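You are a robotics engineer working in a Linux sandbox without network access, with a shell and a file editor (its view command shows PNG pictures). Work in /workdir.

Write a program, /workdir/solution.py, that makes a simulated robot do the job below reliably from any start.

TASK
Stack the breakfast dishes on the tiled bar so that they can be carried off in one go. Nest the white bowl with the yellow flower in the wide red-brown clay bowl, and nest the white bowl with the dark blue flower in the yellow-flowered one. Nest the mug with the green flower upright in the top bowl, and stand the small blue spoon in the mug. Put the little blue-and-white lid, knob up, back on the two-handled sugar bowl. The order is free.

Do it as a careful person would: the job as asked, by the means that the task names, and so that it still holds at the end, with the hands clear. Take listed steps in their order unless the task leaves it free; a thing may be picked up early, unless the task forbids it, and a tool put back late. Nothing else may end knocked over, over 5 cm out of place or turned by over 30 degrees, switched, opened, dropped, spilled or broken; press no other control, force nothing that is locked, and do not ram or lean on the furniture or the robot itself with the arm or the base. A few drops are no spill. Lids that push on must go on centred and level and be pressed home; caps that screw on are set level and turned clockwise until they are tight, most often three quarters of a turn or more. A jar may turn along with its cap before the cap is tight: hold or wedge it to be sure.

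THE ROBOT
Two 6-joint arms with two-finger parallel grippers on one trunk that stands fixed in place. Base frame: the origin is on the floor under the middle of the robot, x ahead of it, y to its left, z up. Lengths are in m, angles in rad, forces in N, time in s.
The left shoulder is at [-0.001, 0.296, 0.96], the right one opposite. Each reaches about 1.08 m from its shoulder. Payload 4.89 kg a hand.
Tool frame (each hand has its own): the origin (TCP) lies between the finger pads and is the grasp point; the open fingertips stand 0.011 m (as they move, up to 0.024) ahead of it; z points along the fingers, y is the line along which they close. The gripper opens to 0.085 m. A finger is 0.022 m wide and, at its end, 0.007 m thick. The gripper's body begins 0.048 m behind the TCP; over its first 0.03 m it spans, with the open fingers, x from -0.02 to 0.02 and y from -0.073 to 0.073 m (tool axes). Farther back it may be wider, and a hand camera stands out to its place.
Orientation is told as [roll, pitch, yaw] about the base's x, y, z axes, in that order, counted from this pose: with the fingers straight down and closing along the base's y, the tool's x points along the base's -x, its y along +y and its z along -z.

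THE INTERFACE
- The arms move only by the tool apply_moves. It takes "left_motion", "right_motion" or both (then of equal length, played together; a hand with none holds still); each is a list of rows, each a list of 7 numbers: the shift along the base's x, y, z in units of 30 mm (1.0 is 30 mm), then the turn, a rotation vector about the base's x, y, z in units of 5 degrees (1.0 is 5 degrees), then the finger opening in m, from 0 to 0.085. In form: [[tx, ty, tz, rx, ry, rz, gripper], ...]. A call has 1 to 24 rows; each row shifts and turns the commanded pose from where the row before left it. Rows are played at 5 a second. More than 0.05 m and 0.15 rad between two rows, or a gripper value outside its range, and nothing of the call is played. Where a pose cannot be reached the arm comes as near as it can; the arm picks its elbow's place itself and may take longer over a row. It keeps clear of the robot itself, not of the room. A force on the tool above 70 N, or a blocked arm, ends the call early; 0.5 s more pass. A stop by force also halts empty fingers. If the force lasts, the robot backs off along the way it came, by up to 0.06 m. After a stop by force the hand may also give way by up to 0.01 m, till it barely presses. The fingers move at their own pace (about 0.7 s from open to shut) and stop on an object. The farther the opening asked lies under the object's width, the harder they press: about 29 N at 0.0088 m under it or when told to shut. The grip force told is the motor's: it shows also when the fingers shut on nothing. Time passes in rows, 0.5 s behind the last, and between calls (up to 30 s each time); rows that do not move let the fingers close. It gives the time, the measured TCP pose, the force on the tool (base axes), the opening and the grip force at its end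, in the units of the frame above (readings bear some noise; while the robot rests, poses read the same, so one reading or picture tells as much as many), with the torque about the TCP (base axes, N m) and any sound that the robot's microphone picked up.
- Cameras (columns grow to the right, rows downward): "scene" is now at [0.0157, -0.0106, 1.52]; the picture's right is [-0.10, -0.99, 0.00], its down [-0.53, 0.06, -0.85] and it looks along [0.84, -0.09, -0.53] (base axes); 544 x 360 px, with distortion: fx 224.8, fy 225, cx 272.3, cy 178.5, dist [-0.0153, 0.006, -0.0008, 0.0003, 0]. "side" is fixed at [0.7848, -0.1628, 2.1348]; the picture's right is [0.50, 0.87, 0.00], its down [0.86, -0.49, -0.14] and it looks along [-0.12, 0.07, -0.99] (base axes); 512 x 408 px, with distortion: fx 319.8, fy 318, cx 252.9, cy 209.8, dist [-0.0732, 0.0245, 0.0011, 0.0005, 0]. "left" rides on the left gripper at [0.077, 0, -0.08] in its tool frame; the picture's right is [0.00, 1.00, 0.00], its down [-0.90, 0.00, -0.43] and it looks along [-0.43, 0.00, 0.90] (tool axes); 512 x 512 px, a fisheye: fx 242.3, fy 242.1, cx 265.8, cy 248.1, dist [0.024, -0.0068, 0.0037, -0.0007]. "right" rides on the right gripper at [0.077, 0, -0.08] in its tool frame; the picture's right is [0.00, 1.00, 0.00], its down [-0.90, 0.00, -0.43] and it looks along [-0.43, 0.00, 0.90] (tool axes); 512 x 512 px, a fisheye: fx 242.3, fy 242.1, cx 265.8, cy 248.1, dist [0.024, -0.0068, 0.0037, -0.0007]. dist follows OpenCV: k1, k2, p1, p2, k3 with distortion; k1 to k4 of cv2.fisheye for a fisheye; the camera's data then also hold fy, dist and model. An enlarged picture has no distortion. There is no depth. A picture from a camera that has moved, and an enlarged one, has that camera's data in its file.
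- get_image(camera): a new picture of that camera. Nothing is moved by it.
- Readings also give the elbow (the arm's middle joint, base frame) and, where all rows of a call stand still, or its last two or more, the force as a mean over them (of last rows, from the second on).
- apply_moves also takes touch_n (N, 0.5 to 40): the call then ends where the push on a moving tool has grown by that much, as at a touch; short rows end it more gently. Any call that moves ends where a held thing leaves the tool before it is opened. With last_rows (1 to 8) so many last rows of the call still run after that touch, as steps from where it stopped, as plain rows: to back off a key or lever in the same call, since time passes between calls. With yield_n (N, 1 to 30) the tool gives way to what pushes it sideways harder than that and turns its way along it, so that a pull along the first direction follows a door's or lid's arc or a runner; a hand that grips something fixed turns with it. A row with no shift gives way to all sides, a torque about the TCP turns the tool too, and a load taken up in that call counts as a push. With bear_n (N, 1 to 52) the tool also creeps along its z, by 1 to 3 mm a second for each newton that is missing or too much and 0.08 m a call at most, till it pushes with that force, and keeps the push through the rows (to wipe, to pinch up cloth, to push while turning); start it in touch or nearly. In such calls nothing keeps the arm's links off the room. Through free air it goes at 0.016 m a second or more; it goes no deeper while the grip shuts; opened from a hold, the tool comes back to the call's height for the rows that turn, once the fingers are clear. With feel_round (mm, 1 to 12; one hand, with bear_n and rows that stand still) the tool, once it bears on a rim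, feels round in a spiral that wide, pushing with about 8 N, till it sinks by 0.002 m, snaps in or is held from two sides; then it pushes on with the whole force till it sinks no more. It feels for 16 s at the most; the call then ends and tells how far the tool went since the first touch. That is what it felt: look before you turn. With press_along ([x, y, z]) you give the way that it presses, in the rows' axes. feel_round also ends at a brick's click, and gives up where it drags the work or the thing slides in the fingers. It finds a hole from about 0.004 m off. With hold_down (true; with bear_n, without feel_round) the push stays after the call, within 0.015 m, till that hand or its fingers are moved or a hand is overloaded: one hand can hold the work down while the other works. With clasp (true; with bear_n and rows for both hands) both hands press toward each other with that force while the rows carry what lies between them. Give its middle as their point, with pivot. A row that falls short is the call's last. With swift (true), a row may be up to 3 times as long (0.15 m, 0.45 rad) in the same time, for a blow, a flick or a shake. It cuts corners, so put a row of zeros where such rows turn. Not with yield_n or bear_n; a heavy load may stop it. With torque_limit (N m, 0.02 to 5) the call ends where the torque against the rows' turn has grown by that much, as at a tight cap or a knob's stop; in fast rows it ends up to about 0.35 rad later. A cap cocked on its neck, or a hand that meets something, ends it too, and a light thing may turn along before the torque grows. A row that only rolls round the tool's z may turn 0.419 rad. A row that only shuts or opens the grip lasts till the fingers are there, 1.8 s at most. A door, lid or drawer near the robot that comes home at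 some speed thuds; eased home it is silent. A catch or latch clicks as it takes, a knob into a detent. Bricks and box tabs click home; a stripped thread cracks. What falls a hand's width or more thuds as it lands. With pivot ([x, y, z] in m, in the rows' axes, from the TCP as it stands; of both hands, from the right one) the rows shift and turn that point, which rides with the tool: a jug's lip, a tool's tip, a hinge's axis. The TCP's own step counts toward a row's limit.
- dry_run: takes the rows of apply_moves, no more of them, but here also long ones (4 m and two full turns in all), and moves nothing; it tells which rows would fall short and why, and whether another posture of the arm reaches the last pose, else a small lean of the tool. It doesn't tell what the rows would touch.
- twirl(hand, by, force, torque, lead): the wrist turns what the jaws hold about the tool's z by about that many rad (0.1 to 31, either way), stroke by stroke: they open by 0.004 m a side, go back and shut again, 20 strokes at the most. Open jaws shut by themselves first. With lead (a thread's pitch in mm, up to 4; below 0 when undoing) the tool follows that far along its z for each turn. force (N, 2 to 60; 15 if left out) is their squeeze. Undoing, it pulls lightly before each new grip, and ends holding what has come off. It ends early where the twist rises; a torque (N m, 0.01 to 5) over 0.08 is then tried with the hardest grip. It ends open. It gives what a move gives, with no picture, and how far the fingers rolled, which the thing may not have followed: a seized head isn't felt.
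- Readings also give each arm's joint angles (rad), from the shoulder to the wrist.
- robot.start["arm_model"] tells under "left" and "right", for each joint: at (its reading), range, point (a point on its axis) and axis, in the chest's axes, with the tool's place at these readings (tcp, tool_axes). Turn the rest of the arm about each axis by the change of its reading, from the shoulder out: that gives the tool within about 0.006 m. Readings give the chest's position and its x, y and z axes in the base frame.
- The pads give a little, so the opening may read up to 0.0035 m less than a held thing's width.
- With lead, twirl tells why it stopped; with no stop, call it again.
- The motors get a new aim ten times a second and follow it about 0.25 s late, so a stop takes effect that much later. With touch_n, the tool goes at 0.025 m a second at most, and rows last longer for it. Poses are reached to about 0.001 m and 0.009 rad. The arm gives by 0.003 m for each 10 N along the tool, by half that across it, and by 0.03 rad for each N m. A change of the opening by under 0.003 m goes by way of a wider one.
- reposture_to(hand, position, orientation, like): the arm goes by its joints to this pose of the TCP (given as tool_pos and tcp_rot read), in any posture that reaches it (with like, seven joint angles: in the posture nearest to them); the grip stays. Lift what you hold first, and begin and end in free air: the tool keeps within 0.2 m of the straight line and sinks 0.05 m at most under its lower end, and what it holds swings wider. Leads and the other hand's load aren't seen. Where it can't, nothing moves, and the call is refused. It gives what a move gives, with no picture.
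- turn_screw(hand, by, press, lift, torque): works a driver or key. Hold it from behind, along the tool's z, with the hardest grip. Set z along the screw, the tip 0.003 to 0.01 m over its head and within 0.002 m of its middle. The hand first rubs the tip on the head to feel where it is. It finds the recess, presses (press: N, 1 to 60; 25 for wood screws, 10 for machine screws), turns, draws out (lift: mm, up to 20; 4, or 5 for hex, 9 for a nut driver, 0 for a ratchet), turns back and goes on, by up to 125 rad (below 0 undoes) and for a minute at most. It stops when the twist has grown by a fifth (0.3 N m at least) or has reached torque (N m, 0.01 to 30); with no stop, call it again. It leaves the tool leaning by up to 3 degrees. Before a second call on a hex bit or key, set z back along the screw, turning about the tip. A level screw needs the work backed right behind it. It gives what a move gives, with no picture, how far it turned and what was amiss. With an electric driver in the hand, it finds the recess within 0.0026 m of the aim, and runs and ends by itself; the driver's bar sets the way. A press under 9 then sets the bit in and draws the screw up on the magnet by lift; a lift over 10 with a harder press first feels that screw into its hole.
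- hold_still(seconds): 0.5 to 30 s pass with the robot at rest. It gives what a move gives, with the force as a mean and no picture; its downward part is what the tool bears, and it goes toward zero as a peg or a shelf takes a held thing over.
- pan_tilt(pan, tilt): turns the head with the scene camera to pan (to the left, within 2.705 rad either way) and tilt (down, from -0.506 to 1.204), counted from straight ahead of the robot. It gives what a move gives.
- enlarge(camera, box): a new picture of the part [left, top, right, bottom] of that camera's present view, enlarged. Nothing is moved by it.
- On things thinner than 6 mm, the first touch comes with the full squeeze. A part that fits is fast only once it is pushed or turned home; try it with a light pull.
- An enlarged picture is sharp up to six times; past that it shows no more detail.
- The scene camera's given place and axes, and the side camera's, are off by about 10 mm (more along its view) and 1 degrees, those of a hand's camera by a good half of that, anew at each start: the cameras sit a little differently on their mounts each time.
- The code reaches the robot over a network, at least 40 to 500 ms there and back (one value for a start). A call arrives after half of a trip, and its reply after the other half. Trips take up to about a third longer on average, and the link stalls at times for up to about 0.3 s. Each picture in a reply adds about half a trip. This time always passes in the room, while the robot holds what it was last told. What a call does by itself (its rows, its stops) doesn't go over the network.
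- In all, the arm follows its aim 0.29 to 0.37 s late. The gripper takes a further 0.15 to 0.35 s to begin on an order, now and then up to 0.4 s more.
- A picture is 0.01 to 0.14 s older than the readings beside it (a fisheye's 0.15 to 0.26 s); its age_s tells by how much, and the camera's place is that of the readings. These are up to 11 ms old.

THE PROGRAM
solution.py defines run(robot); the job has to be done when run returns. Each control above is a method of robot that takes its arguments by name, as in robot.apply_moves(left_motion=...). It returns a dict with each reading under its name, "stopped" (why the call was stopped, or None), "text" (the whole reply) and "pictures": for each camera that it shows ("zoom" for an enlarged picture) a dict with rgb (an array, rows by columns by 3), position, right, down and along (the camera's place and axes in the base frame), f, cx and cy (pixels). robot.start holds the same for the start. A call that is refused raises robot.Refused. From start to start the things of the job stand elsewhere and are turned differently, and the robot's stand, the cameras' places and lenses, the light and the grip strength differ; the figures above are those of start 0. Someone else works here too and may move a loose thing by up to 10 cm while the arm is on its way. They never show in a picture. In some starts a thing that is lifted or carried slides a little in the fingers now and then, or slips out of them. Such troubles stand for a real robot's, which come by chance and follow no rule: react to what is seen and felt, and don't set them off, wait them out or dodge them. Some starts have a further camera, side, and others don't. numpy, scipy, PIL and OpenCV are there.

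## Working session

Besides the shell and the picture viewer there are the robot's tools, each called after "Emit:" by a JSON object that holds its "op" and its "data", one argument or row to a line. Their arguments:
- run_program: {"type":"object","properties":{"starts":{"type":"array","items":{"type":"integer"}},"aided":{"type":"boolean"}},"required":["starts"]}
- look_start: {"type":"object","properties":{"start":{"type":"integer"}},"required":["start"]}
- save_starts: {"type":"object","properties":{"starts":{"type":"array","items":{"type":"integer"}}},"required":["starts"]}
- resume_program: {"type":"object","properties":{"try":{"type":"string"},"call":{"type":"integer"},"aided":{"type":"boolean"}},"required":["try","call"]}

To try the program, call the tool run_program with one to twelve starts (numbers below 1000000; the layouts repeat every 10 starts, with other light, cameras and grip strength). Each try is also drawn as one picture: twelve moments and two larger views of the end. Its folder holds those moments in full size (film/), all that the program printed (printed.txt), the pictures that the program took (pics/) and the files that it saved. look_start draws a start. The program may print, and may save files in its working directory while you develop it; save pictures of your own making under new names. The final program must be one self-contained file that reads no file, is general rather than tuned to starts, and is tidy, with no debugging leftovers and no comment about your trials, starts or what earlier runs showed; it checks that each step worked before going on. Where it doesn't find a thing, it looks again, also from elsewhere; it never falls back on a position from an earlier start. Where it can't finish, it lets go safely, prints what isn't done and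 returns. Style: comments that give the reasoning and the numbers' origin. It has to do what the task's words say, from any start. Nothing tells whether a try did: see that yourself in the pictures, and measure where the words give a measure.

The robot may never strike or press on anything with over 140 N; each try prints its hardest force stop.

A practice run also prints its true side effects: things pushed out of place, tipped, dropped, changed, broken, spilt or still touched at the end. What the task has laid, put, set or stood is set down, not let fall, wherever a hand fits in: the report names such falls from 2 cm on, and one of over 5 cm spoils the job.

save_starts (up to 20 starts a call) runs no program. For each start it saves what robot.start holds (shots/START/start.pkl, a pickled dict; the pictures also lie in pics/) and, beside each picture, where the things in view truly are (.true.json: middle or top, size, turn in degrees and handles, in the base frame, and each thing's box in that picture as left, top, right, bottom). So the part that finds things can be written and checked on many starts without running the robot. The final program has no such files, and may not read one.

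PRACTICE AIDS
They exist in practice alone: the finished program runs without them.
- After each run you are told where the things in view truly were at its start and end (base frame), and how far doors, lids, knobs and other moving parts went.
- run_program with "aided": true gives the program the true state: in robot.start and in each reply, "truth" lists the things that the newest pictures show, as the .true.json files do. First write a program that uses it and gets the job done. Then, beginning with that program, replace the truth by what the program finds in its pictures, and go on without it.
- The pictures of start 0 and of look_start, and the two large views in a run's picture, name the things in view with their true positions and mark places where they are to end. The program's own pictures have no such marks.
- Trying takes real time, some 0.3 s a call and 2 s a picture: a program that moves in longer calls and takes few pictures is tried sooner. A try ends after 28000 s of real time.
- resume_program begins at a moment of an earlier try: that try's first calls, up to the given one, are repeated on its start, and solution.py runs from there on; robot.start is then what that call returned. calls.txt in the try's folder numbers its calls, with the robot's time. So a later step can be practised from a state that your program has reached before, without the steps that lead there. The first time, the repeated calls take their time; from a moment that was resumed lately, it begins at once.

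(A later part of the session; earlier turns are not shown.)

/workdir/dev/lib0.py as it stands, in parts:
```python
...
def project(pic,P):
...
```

```bash
cd /workdir/runs/003_start0; head -14 printed.txt | cut -c1-200; cat > /workdir/dev/mont.py <<'E'
import cv2,numpy as np
def mont(ims,names=None,cols=3,size=512,out='/tmp/a.png'):
    o=[]
    for i,im in enumerate(ims):
        s=size/max(im.shape[:2]); im=cv2.resize(im,None,fx=s,fy=s,interpolation=cv2.INTER_AREA if s<1 else cv2.INTER_CUBIC)
        if im.ndim==2: im=np.dstack([im]*3)
        c=np.zeros((size,size,3),np.uint8); c[:min(size,im.shape[0]),:min(size,im.shape[1])]=im[:size,:size,::-1]
        if names: cv2.putText(c,str(names[i]),(5,18),0,.55,(0,255,255),1,cv2.LINE_AA)
        o.append(c)
    while len(o)%cols: o.append(np.zeros_like(o[0]))
    cv2.imwrite(out,np.vstack([np.hstack(o[i:i+cols]) for i in range(0,len(o),cols)]))
E
python3 - <<'E'
import sys; sys.path.insert(0,'/workdir/dev')
from mont import *; import pickle
L=pickle.load(open('log.pkl','rb'))
Z=[(n,r['pictures']['zoom']['rgb'][::-1,::-1]) for n,r,_ in L if 'zoom' in r['pictures']]
mont([z[1] for z in Z],[z[0] for z in Z],cols=4,size=480)
Z=[(n,list(r['pictures'].values())[0]['rgb']) for n,r,_ in L if 'zoom' not in r['pictures']]
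mont([z[1] for z in Z],[z[0] for z in Z],cols=6,size=320,out='/tmp/b.png')
E
```

```text
go right [ 0.62 -0.2   1.22] err [ 0.002  -0.0015  0.    ] [-0.002  0.     0.   ] t 3.0 F [0.1, 0.4, 0.1] [0.59, 0.01, 0.1] [0.0, 0.0, 0.02] w 0.0853 0.0 q [0.15 0.25 0.   1.09 1.34 1.57 0.15]
go right [ 0.622  -0.2015  1.22  ] err [0.     0.0001 0.    ] [0. 0. 0.] t 4.4 F [0.0, -0.9, -0.2] [0.18, 0.1, -0.22] [0.02, -0.01, -0.02] w 0.0853 0.0 q [0.15 0.25 0.   1.09 1.34 1.57 0.15]
go right [ 0.622  -0.2014  1.22  ] err [0. 0. 0.] [0. 0. 0.] t 5.8 F [-0.4, -0.4, 0.1] [0.28, 0.06, 0.03] [-0.04, -0.01, 0.01] w 0.0853 0.0 q [0.15 0.25 0.   1.08 1.34 1.57 0.15]
go right [ 0.622  -0.2014  1.22  ] err [0. 0. 0.] [0. 0. 0.] t 7.1 F [-0.6, 0.4, -0.9] [-0.14, 0.0, 0.32] [-0.02, 0.04, 0.03] w 0.0853 0.0 q [0.15 0.25 0.   1.08 1.34 1.57 0.15]
go right [ 0.6  -0.12  1.22] err [-0.0016  0.0015 -0.0006] [0.0045 0.0023 0.005 ] t 10.8 F [0.5, -0.4, -0.1] [-0.18, 0.06, 0.04] [-0.02, -0.02, 0.01] w 0.0853 0.1 q [ 0.29  0.29  0.    1.03  1.33  1.5
go right [ 0.6  -0.25  1.15] err [ 0.0004 -0.0005  0.0001] [ 0.0007 -0.0039 -0.005 ] t 17.8 F [-0.2, 0.3, 0.4] [-0.13, 0.07, -0.02] [0.0, 0.0, -0.01] w 0.0853 0.1 q [0.07 0.14 0.   1.41 1.54 1.57 1.47
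go right [ 0.5 -0.2  1.2] err [-0.0006 -0.001  -0.0013] [ 0.0071  0.0011 -0.    ] t 21.1 F [-0.3, 0.0, -0.6] [-0.3, -0.01, 0.11] [-0.04, -0.01, -0.01] w 0.0853 0.0 q [ 0.19 -0.03  0.    1.46  1.42  1.
go right [ 0.6 -0.2  1.2] err [ 0.0007 -0.0001  0.001 ] [ 0.0009 -0.0051  0.0005] t 24.9 F [-0.2, -0.7, 0.4] [-0.45, 0.12, 0.08] [-0.01, 0.0, 0.0] w 0.0853 0.0 q [0.04 0.24 0.   1.14 1.23 1.31 1.02]
go right [ 0.62 -0.2   1.2 ] err [ 0.0004  0.0012 -0.0001] [0.    0.001 0.004] t 28.6 F [-0.4, 0.7, -0.7] [0.34, 0.1, 0.19] [-0.01, -0.02, 0.01] w 0.0853 0.1 q [0.18 0.03 0.   1.54 1.97 1.64 0.16]
go right [ 0.65 -0.2   1.12] err [-0.0003 -0.0004  0.    ] [-0.0019 -0.     -0.0014] t 31.2 F [0.0, 0.4, 0.2] [-0.49, -0.29, 0.05] [0.02, -0.02, 0.01] w 0.0853 0.0 q [0.13 0.49 0.   0.97 1.16 1.53 0.1
go right [ 0.62 -0.25  1.2 ] err [ 0.0003 -0.0001 -0.0015] [-0.004 -0.    -0.002] t 33.0 F [-0.7, -0.7, -0.5] None [0.0, 0.0, -0.04] w 0.0853 0.0 q [0.06 0.2  0.   1.21 1.4  1.57 0.06]
go right [ 0.86 -0.28  1.12] err [-0.0005 -0.001   0.0021] [ 0.0019 -0.0028  0.0051] t 35.1 F [0.2, 0.6, 0.3] None [0.02, 0.03, 0.05] w 0.0853 0.1 q [-0.01  0.48  0.    1.28  2.36  1.51 -0.09]
go right [ 0.86 -0.28  1.  ] err [-0.0002  0.003  -0.0015] [ 0.0014  0.0022 -0.0039] t 37.2 F [-0.2, -0.2, 0.5] [0.1, 0.42, -0.1] [-0.05, -0.02, -0.03] w 0.0853 0.1 q [-0.01  0.57  0.    1.46  2.63  1
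go right [ 0.84 -0.2   1.06] err [ 0.0003 -0.0016  0.0009] [ 0.002   0.0014 -0.0003] t 39.2 F [0.0, 0.2, 0.6] None [0.0, -0.03, -0.01] w 0.0853 0.1 q [ 0.01  0.51  0.    1.37  2.4   1.25 -0.5 ]
```

View /tmp/a.png

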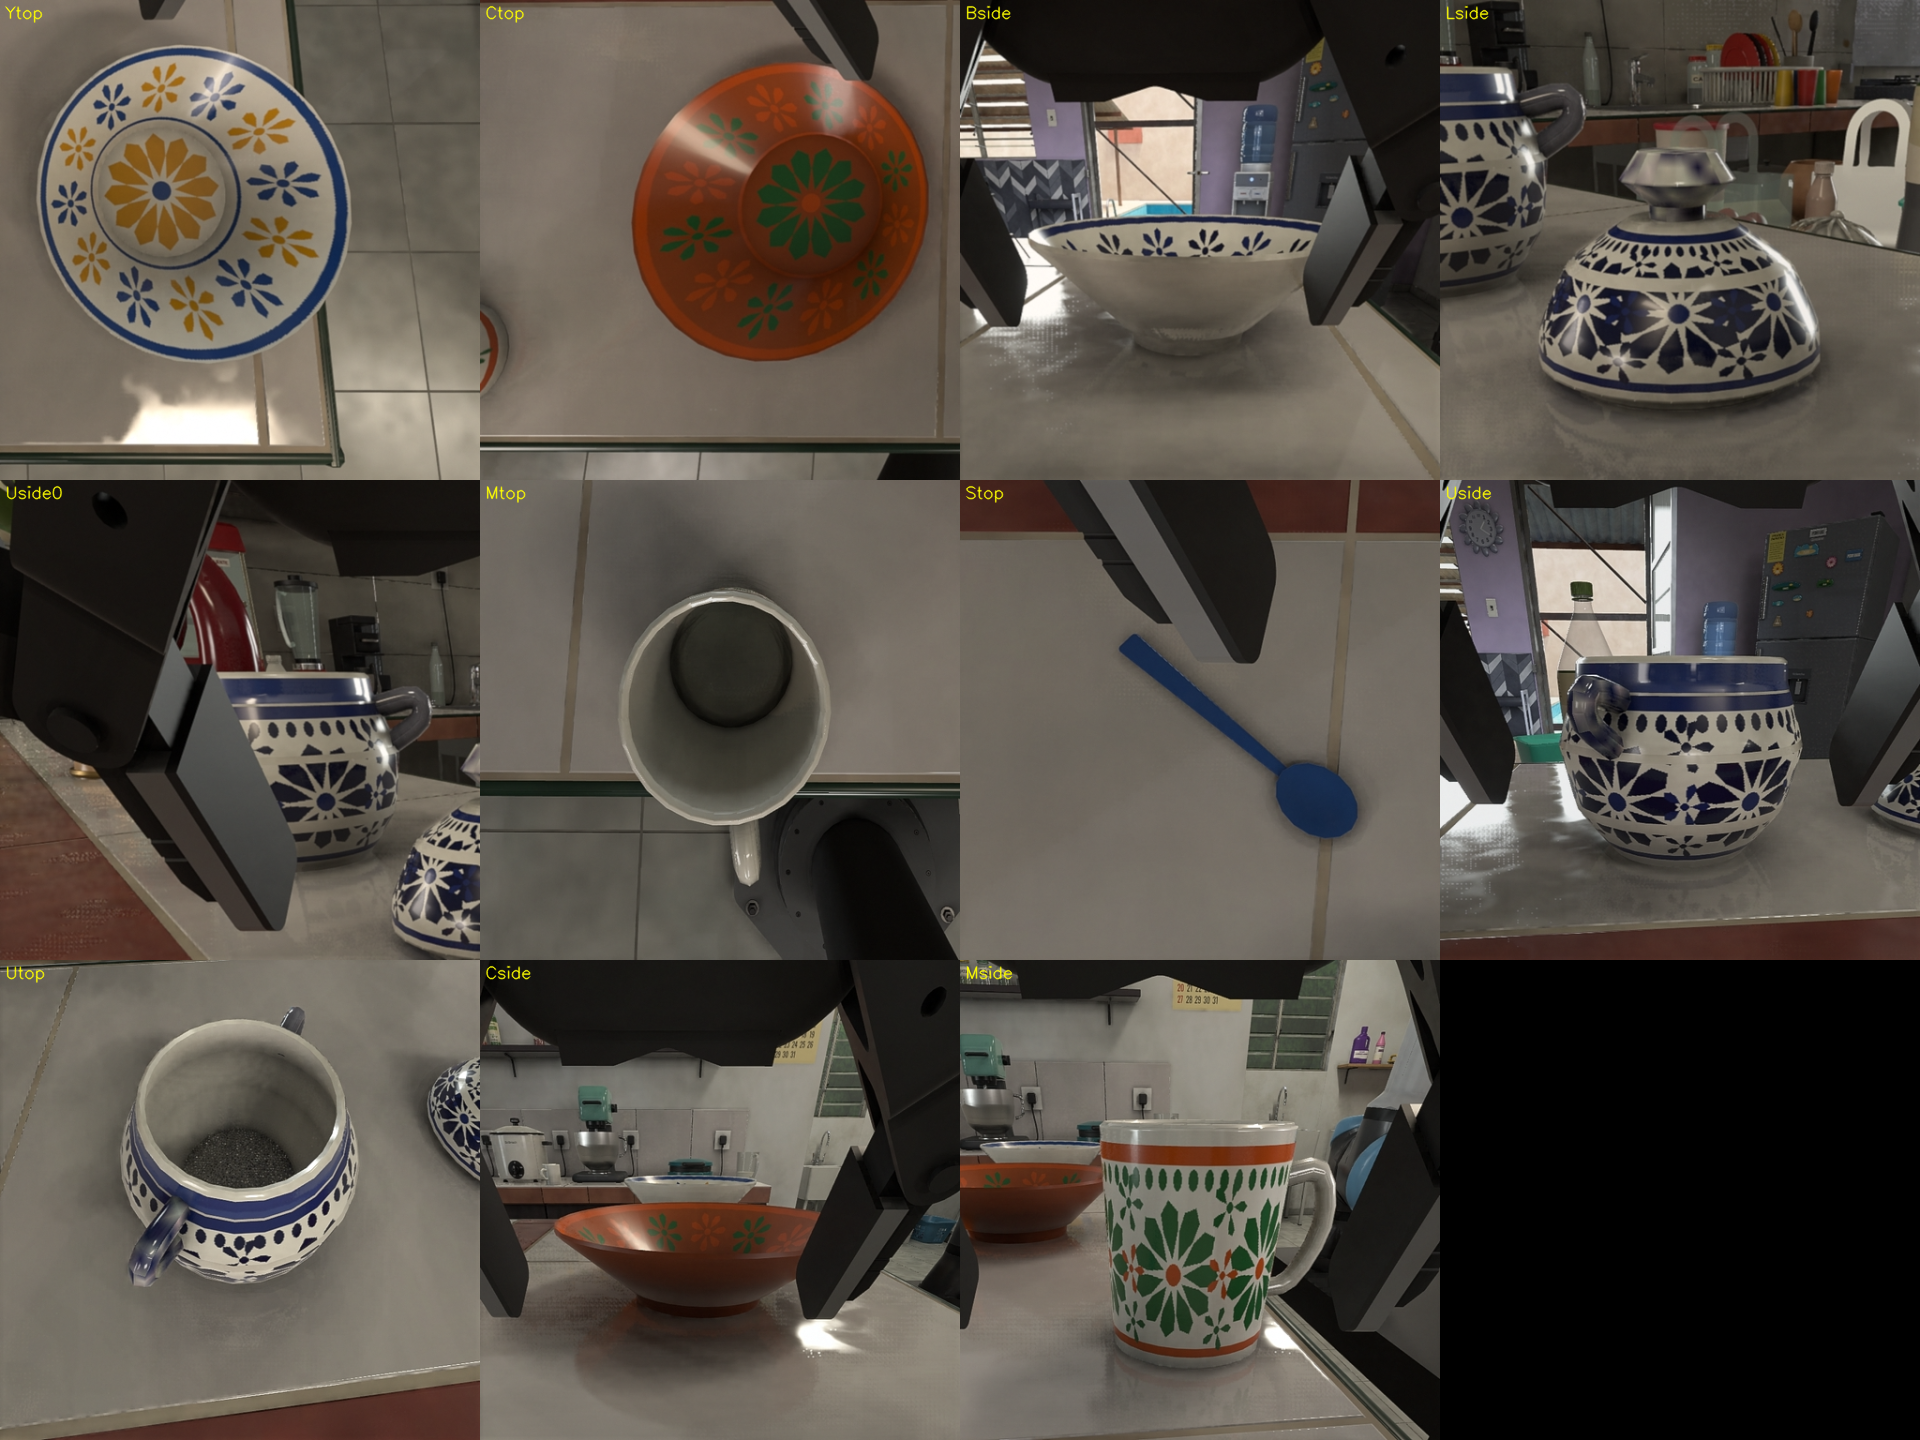

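View /tmp/b.png

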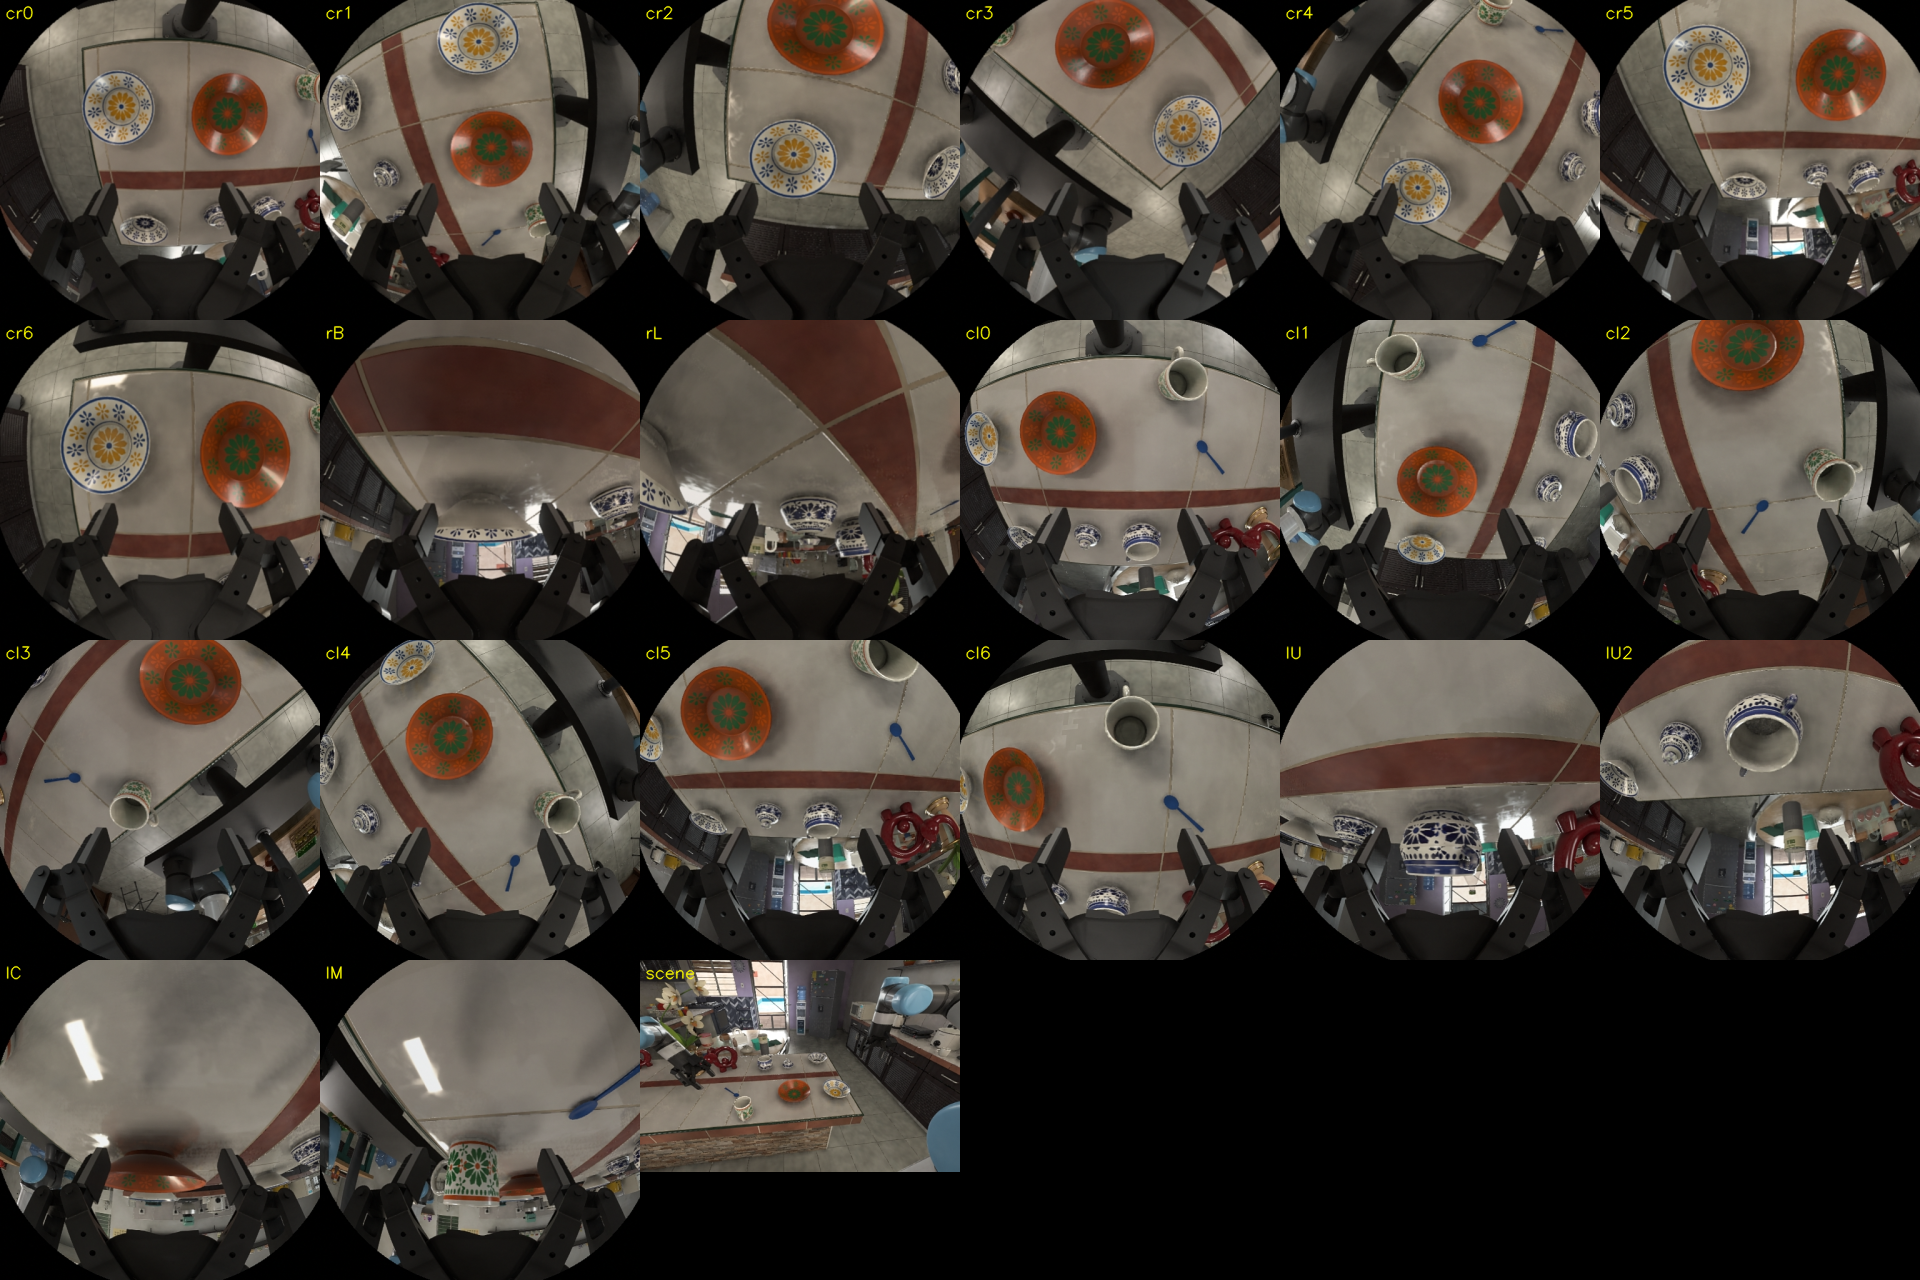

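```bash
cd /workdir; cat > dev/calib_sift.py <<'E'
import sys; sys.path.insert(0,'/workdir/dev')
from lib0 import *; from mont import *
from scipy.optimize import least_squares
def axes(p): return np.stack([p['right'],p['down'],p['along']],1)
def corr(p,m):
    q=dict(p); A=axes(p); q['position']=p['position']+A@m[:3]; A=A@Rot.from_rotvec(m[3:6]).as_matrix()
    q['right'],q['down'],q['along']=A.T; return q
def rays_cam(p,uv):
    u=(uv[...,0]-p['cx'])/p['f']; v=(uv[...,1]-p['cy'])/p.get('fy',p['f'])
    if p.get('model')=='fisheye':
        r=np.hypot(u,v)+1e-12; t=r.copy(); k=p['dist']
        for _ in range(8):
            t2=t*t; t=r/(1+t2*(k[0]+t2*(k[1]+t2*(k[2]+t2*k[3]))))
        return np.stack([u/r*np.sin(t),v/r*np.sin(t),np.cos(t)],-1)
    d=np.stack([u,v,np.ones_like(u)],-1); return d/np.linalg.norm(d,axis=-1,keepdims=True)
def rect(p,z,x0,y0,n,res):
    X,Y=np.meshgrid(x0+res*np.arange(n),y0+res*np.arange(n),indexing='ij')
    uv=project(p,np.stack([X,Y,X*0+z],-1)).astype(np.float32)
    return cv2.remap(p['rgb'],uv[...,0],uv[...,1],cv2.INTER_CUBIC),uv
def calib(pics,off=0.):
    sift=cv2.SIFT_create(contrastThreshold=.015); F=[]
    for p in pics:
        im,uv=rect(p,.96,.3,-.5,1000,.001)
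        g=cv2.cvtColor(im,cv2.COLOR_RGB2GRAY); 
        mask=((uv[...,1]<285)&(uv[...,1]>5)&(np.hypot(uv[...,0]-p['cx'],uv[...,1]-p['cy'])<235)).astype(np.uint8)
        k=sift.detect(g,mask)
        for a in k: a.angle=0
        k=list({a.pt:a for a in k}.values())
        k,d=sift.compute(g,k); pt=np.array([a.pt for a in k])-.25
        P=np.c_[.3+.001*pt[:,1],-.5+.001*pt[:,0],np.full(len(pt),.96)]
        F.append((P,d,project(p,P)+off))
    M=[]
    for i in range(len(pics)):
        for j in range(i):
            D=np.linalg.norm(F[i][1][:,None]-F[j][1][None],axis=2); D[np.linalg.norm(F[i][0][:,None]-F[j][0][None],axis=2)>.05]=1e4
            b=D.argmin(1); s=np.sort(D,1); ok=(s[:,0]<.8*s[:,1])&(s[:,0]<250)&(D.argmin(0)[b]==np.arange(len(b)))
            M.append((i,j,rays_cam(pics[i],F[i][2][ok]),rays_cam(pics[j],F[j][2][b[ok]])))
    def res(m,full=False):
        Q=[corr(p,m) for p in pics]; o=[]; Z=[]
        for i,j,a,b in M:
            a=a@axes(Q[i]).T; b=b@axes(Q[j]).T; t=Q[j]['position']-Q[i]['position']; n=np.cross(a,b); nn=(n*n).sum(1)
            sa=(np.cross(t,b)*n).sum(1)/nn
            t=t/np.linalg.norm(t); e=(n@t)/np.sqrt((np.cross(a,t)**2).sum(1)+(np.cross(b,t)**2).sum(1))
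            o.append(e*242); Z.append(Q[i]['position']+sa[:,None]*a)
        if full: return np.concatenate(o),np.concatenate(Z)
        return np.concatenate(o)
    m=np.zeros(6)
    for fs in(3,1,.4): r=least_squares(res,m,loss='cauchy',f_scale=fs,x_scale=.005); m=r.x
    e,Z=res(m,True); C=np.linalg.inv(r.jac.T@r.jac)*.3**2
    print(len(e),np.median(abs(e)),'m',np.round(m*1000,2),'sd',np.round(np.sqrt(np.diag(C))*1000,2))
    return m,Z[abs(e)<.5]
if __name__=='__main__':
    L=pickle.load(open('runs/003_start0/log.pkl','rb')); out={}
    for h in('right','left'):
        pics=[r['pictures'][h] for n,r,_ in L if n.startswith('c'+h[0])]
        m,Z=calib(pics); out[h]=m
        print(np.histogram(Z[:,2],np.arange(.93,1.0,.003))[0])
        calib(pics[:3]); calib(pics[3:]); calib(pics,.5); calib(pics,-.5)
    pickle.dump(out,open('dev/m0.pkl','wb'))
E
python3 dev/calib_sift.py
```

```text
4187 0.18973543960752506 m [-2.25  1.27 -3.5   5.1   5.98  4.05] sd [0.06 0.08 0.09 0.22 0.19 0.23]
[  5  12  12  28  18  24  45  85 263 155 110 149 217 266 172 203 264 200
 196 290 142  67  45]
700 0.1844608292037504 m [-2.15  3.88 -8.58  5.48  5.28  5.18] sd [ 0.3  13.9  29.34  0.6   1.63  3.13]
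982 0.1751067306519693 m [-1.73  1.04 -2.78  5.68  4.27  4.83] sd [0.15 0.19 0.2  0.52 0.47 0.41]
4187 0.18743865849698982 m [-2.35  1.2  -3.46  7.06  4.19  3.91] sd [0.06 0.08 0.09 0.22 0.19 0.23]
4187 0.19366710838311926 m [-2.15  1.33 -3.54  3.12  7.79  4.2 ] sd [0.06 0.08 0.09 0.22 0.2  0.23]
1681 0.31027235708248313 m [ 1.56 -2.7   5.6  -9.66  5.6  -8.25] sd [0.08 0.12 0.13 0.31 0.25 0.36]
[ 3  8 20 22 36 18 15 17 24 19 42 32 41 78 73 59 68 46 24 29 30 24 13]
342 0.3336988442748966 m [   1.4  -236.41  500.96   -9.93    9.33  -19.26] sd [  0.47 195.29 413.32   0.85   7.55  15.52]
362 0.2832140482898276 m [ 1.55 -2.57  5.6  -9.44  5.78 -8.19] sd [0.18 0.2  0.19 0.54 0.55 0.81]
1681 0.3105397824772582 m [ 1.52 -2.89  5.65 -7.92  3.58 -8.45] sd [0.09 0.12 0.13 0.31 0.25 0.36]
1681 0.30278629236551435 m [  1.59  -2.51   5.55 -11.39   7.62  -8.03] sd [0.09 0.12 0.13 0.31 0.25 0.36]
```

```bash
cd /workdir; cat > dev/prof.py <<'E'
import sys; sys.path.insert(0,'/workdir/dev')
from calib_sift import *
L=pickle.load(open('runs/003_start0/log.pkl','rb')); m=pickle.load(open('dev/m0.pkl','rb'))
P={}
h='right'
for n,r,_ in L:
    if n=='cl0': h='left'
    if n!='scene': P[n]=corr(list(r['pictures'].values())[0],m[h])
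def side(p,c,W,H,res):
    c=np.array(c); d=c-p['position'][:2]; D=np.linalg.norm(d); d/=D; t=np.array([d[1],-d[0]])
    r,z=np.meshgrid(np.arange(-W,W,res),np.arange(H,-.01,-res))
    s=r/D; Q=c+r[...,None]*(t*np.sqrt(1-s*s)[...,None]-d*s[...,None])
    uv=project(p,np.dstack([Q,z+.94])).astype(np.float32); im=cv2.remap(p['rgb'],uv[...,0],uv[...,1],cv2.INTER_CUBIC)
    im=np.clip((im/255.)**.8*290,0,255).astype(np.uint8)
    ov=im.copy()
    for k in range(-12,13):
        x=int(round((k*.01+W)/res)); cv2.line(ov,(x,0),(x,im.shape[0]),(0,255,0),1); cv2.putText(im,str(k*10),(x+2,12),0,.4,(255,255,0))
        y=int(round((H-k*.01)/res)); cv2.line(ov,(0,y),(im.shape[1],y),(0,255,0),1); cv2.putText(im,str(k*10),(0,y-2),0,.4,(255,255,0))
    print('cam height',p['position'][2]-.94,'dist',D)
    return cv2.addWeighted(im,.7,ov,.3,0)
if __name__=='__main__':
    a=[side(P['Lside'],[.94,-.026],.06,.08,.00015),side(P['Mside'],[.487,.209],.085,.11,.0002),side(P['Uside'],[.922,.153],.075,.11,.0002),side(P['Bside'],[.972,-.276],.09,.08,.0002),side(P['Cside'],[.598,-.053],.105,.08,.00025)]
    mont(a[:4],cols=2,size=850)
    mont(a[4:],cols=1,size=850,out='/tmp/b.png')
E
python3 dev/prof.py
```

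```text
cam height 0.08716257882820644 dist 0.24151711019572822
cam height 0.09862880389190698 dist 0.23001226846373113
cam height 0.08826982530596106 dist 0.22892636769116198
cam height 0.08415610991333389 dist 0.22189590665260092
cam height 0.08804012481923063 dist 0.2607363584161427
```

View /tmp/a.png

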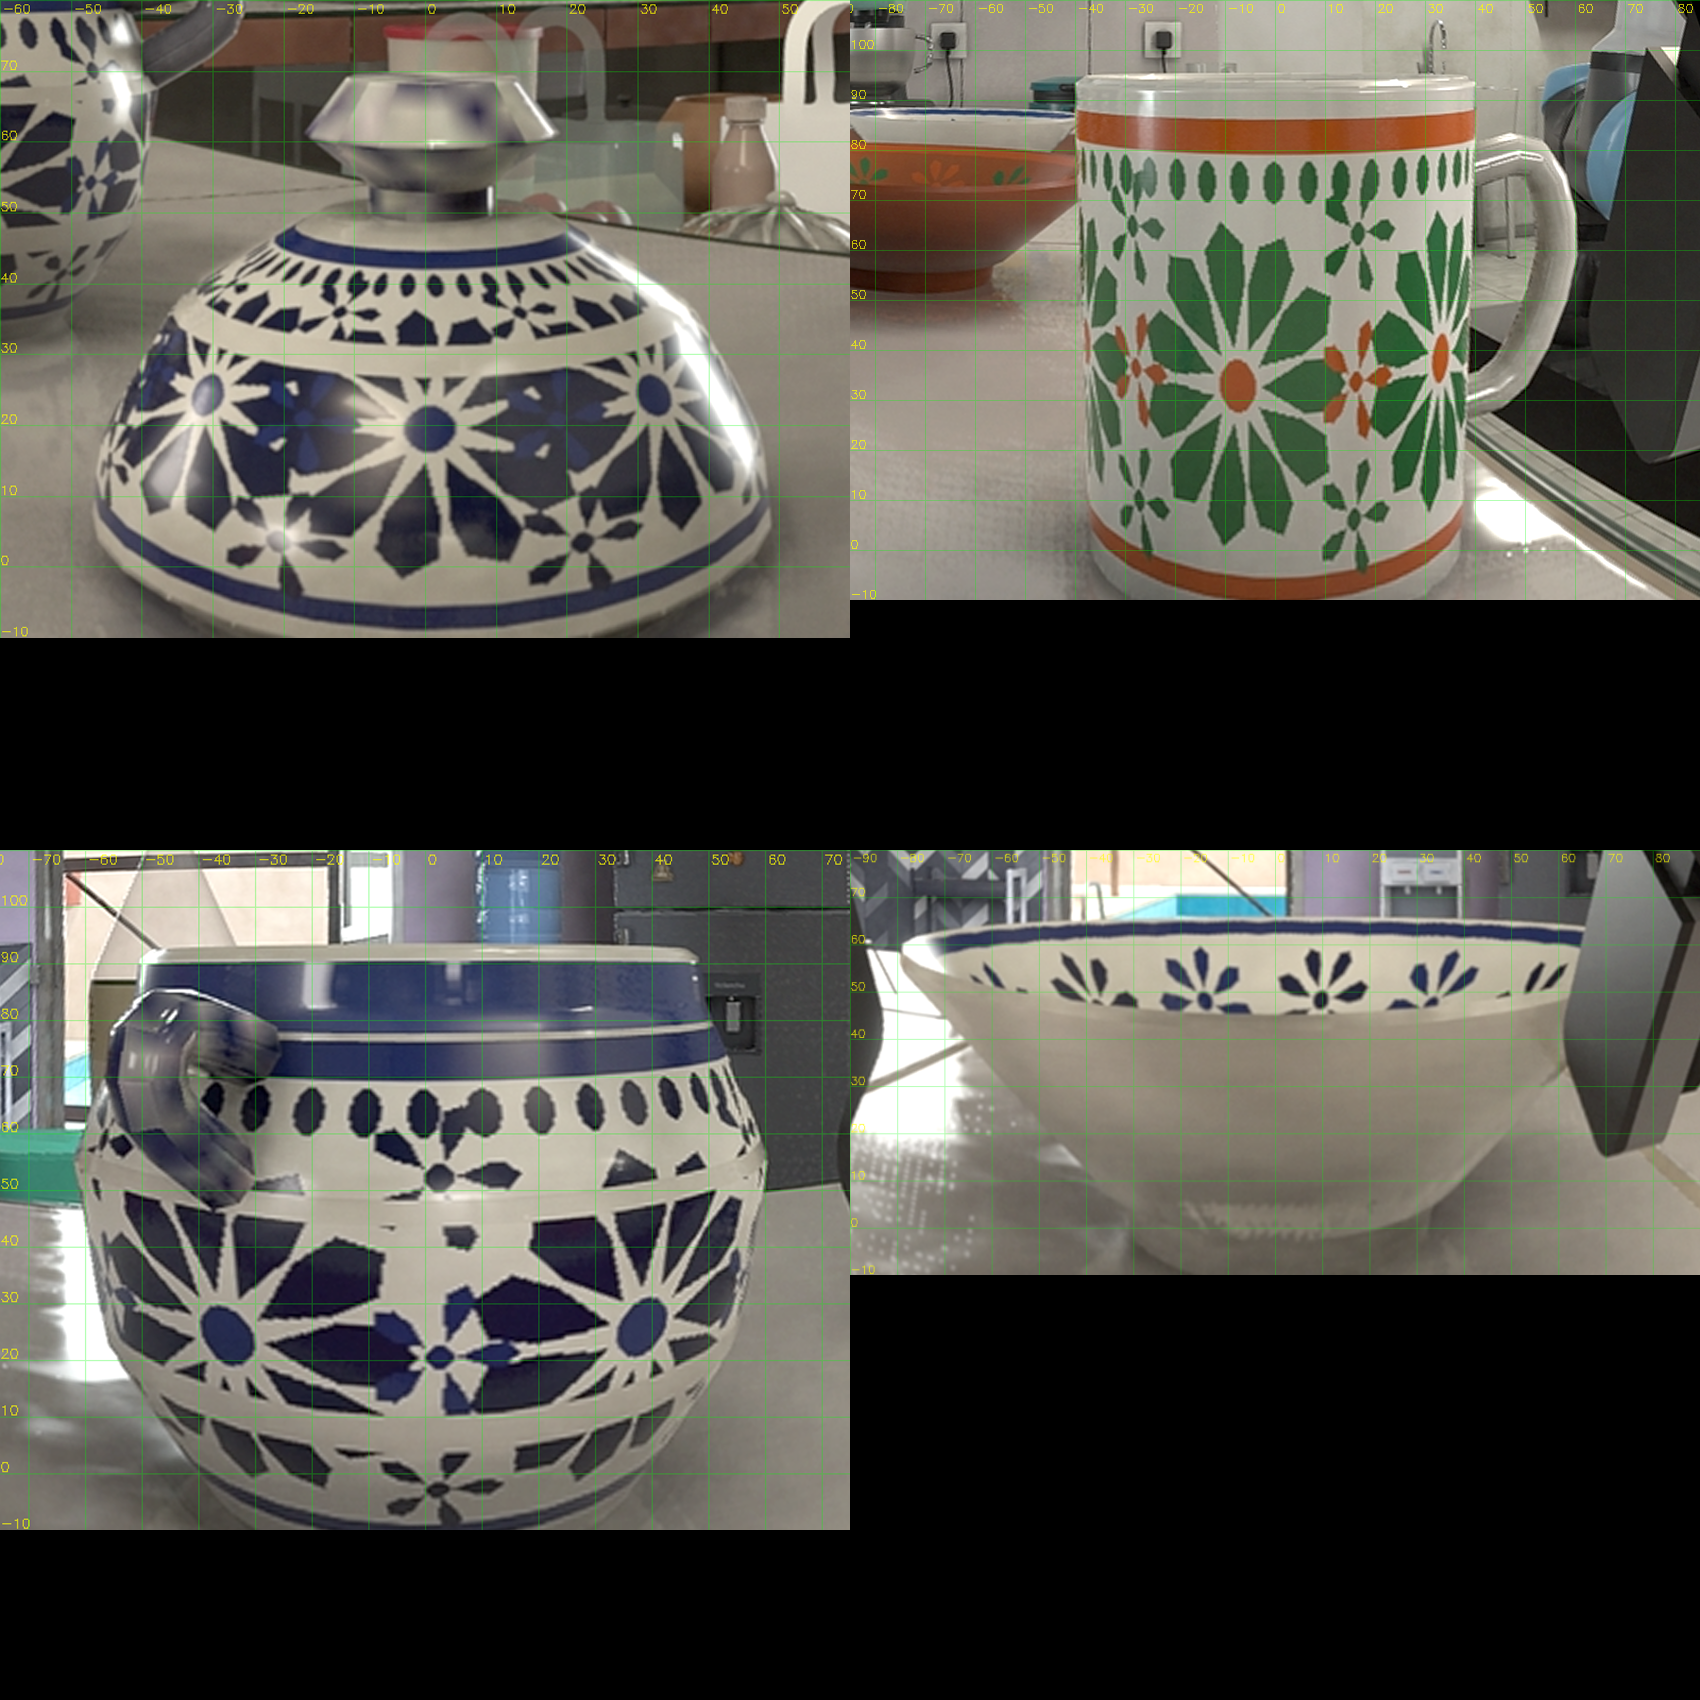

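```bash
cd /workdir; cat > dev/ov.py <<'E'
import sys; sys.path.insert(0,'/workdir/dev')
from prof import *
def circ(c,r,z,n=40):
    a=np.linspace(0,2*np.pi,n,endpoint=False); return np.c_[c[0]+r*np.cos(a),c[1]+r*np.sin(a),np.full(n,z+.94)]
def crop(p,Ps,size=400,mar=1.25):
    uv=project(p,np.vstack(Ps)); c=(uv.max(0)+uv.min(0))/2; k=(uv.max(0)-uv.min(0)).max()/2*mar; s=size/2/k
    M=np.array([[s,0,size/2-s*c[0]],[0,s,size/2-s*c[1]]]); im=cv2.warpAffine(p['rgb'],M,(size,size),flags=cv2.INTER_CUBIC)
    for q in uv@M[:,:2].T+M[:,2]: cv2.circle(im,tuple(np.round(q*16).astype(int)),20,(0,255,0),-1,cv2.LINE_AA,4)
    return im
if __name__=='__main__':
    M=[circ([.487,.209],.038,.092),circ([.487,.209],.036,0)];U=[circ([.922,.153],.048,.09),circ([.922,.153],.058,.055)];C=[circ([.598,-.053],.095,.05)]
    it=[('Mtop',M),('Mside',M),('cl0',M),('cl2',M),('cl3',M),('Utop',U),('Uside',U),('Uside0',U),('Cside',C),('cl0',C),('cl1',C),('Ctop',C)]
    mont([crop(P[n],c) for n,c in it],[n for n,c in it],cols=4,size=400)
E
python3 dev/ov.py
```

```text
(no output)
```

View /tmp/a.png

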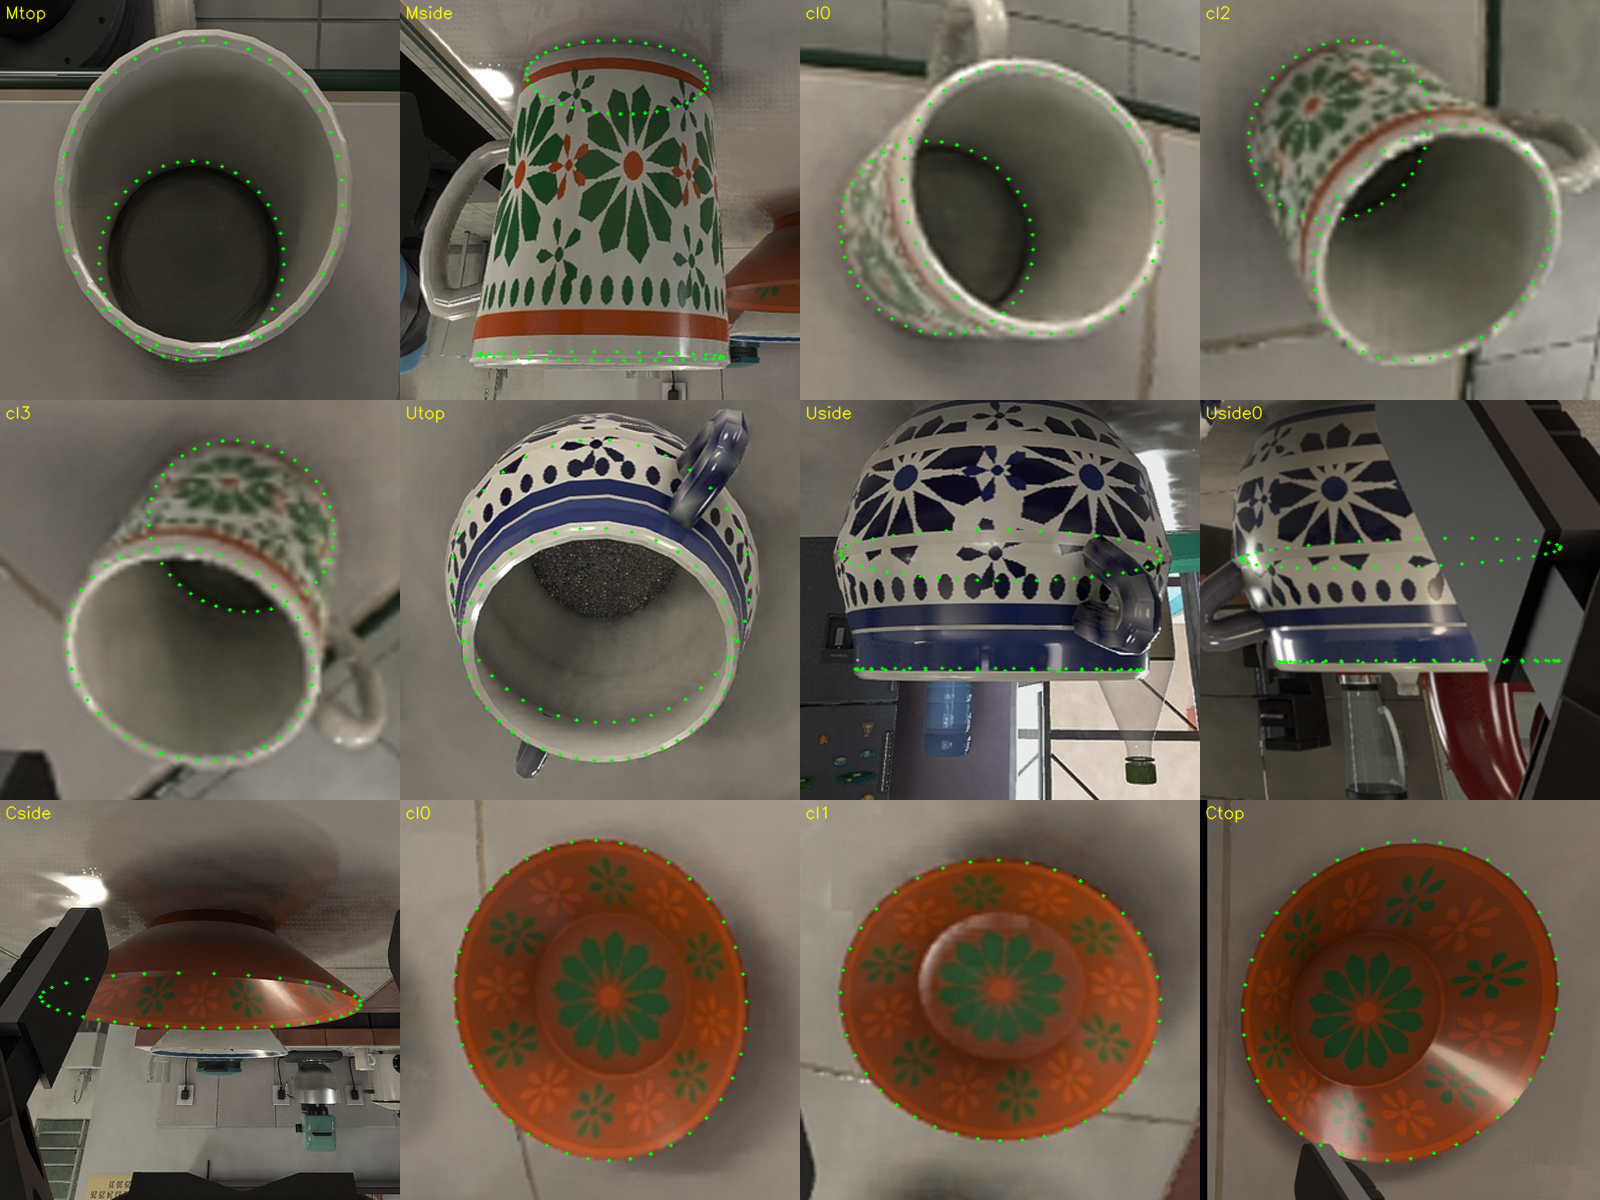

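```bash
cd /workdir; cat > /tmp/t.py <<'E'
import sys; sys.path.insert(0,'/workdir/dev')
from prof import *
pics=[r['pictures']['right'] for n,r,_ in L if n.startswith('cr')]
_,Z=calib(pics)
im=np.full((800,1200,3),255,np.uint8)
for k in range(13): cv2.line(im,(k*100,0),(k*100,800),(200,200,200)); cv2.line(im,(0,k*100),(1200,k*100),(200,200,200))
for c,col in(([.583,-.306],(255,0,0)),([.598,-.053],(0,0,255))):
    r=np.linalg.norm(Z[:,:2]-c,axis=1); z=Z[:,2]-.94
    for a,b in zip(r,z):
        if a<.11: cv2.circle(im,(int(a*1e4),int(700-b*1e4)),2,col,-1)
    print([(round(x*1e3),round(1e3*np.median(z[abs(r-x)<.002]),1)) for x in np.arange(.002,.1,.004) if (abs(r-x)<.002).sum()>3])
cv2.imwrite('/tmp/a.png',im)
E
python3 /tmp/t.py
```

```text
4187 0.18973543960752506 m [-2.25  1.27 -3.5   5.1   5.98  4.05] sd [0.06 0.08 0.09 0.22 0.19 0.23]
[(2, np.float64(15.7)), (6, np.float64(15.9)), (10, np.float64(15.4)), (14, np.float64(16.2)), (18, np.float64(10.2)), (26, np.float64(16.0)), (30, np.float64(16.3)), (34, np.float64(16.3)), (38, np.float64(17.5)), (42, np.float64(21.6)), (46, np.float64(24.8)), (50, np.float64(28.4)), (54, np.float64(31.8)), (58, np.float64(37.0)), (62, np.float64(40.2)), (66, np.float64(45.2)), (70, np.float64(49.0)), (74, np.float64(51.8)), (78, np.float64(56.9)), (82, np.float64(56.9)), (86, np.float64(53.6))]
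[(2, np.float64(12.8)), (62, np.float64(20.9)), (66, np.float64(26.9)), (70, np.float64(31.7)), (74, np.float64(31.5)), (78, np.float64(37.7)), (82, np.float64(40.2)), (86, np.float64(36.3)), (90, np.float64(55.3)), (94, np.float64(49.3)), (98, np.float64(49.4))]
```

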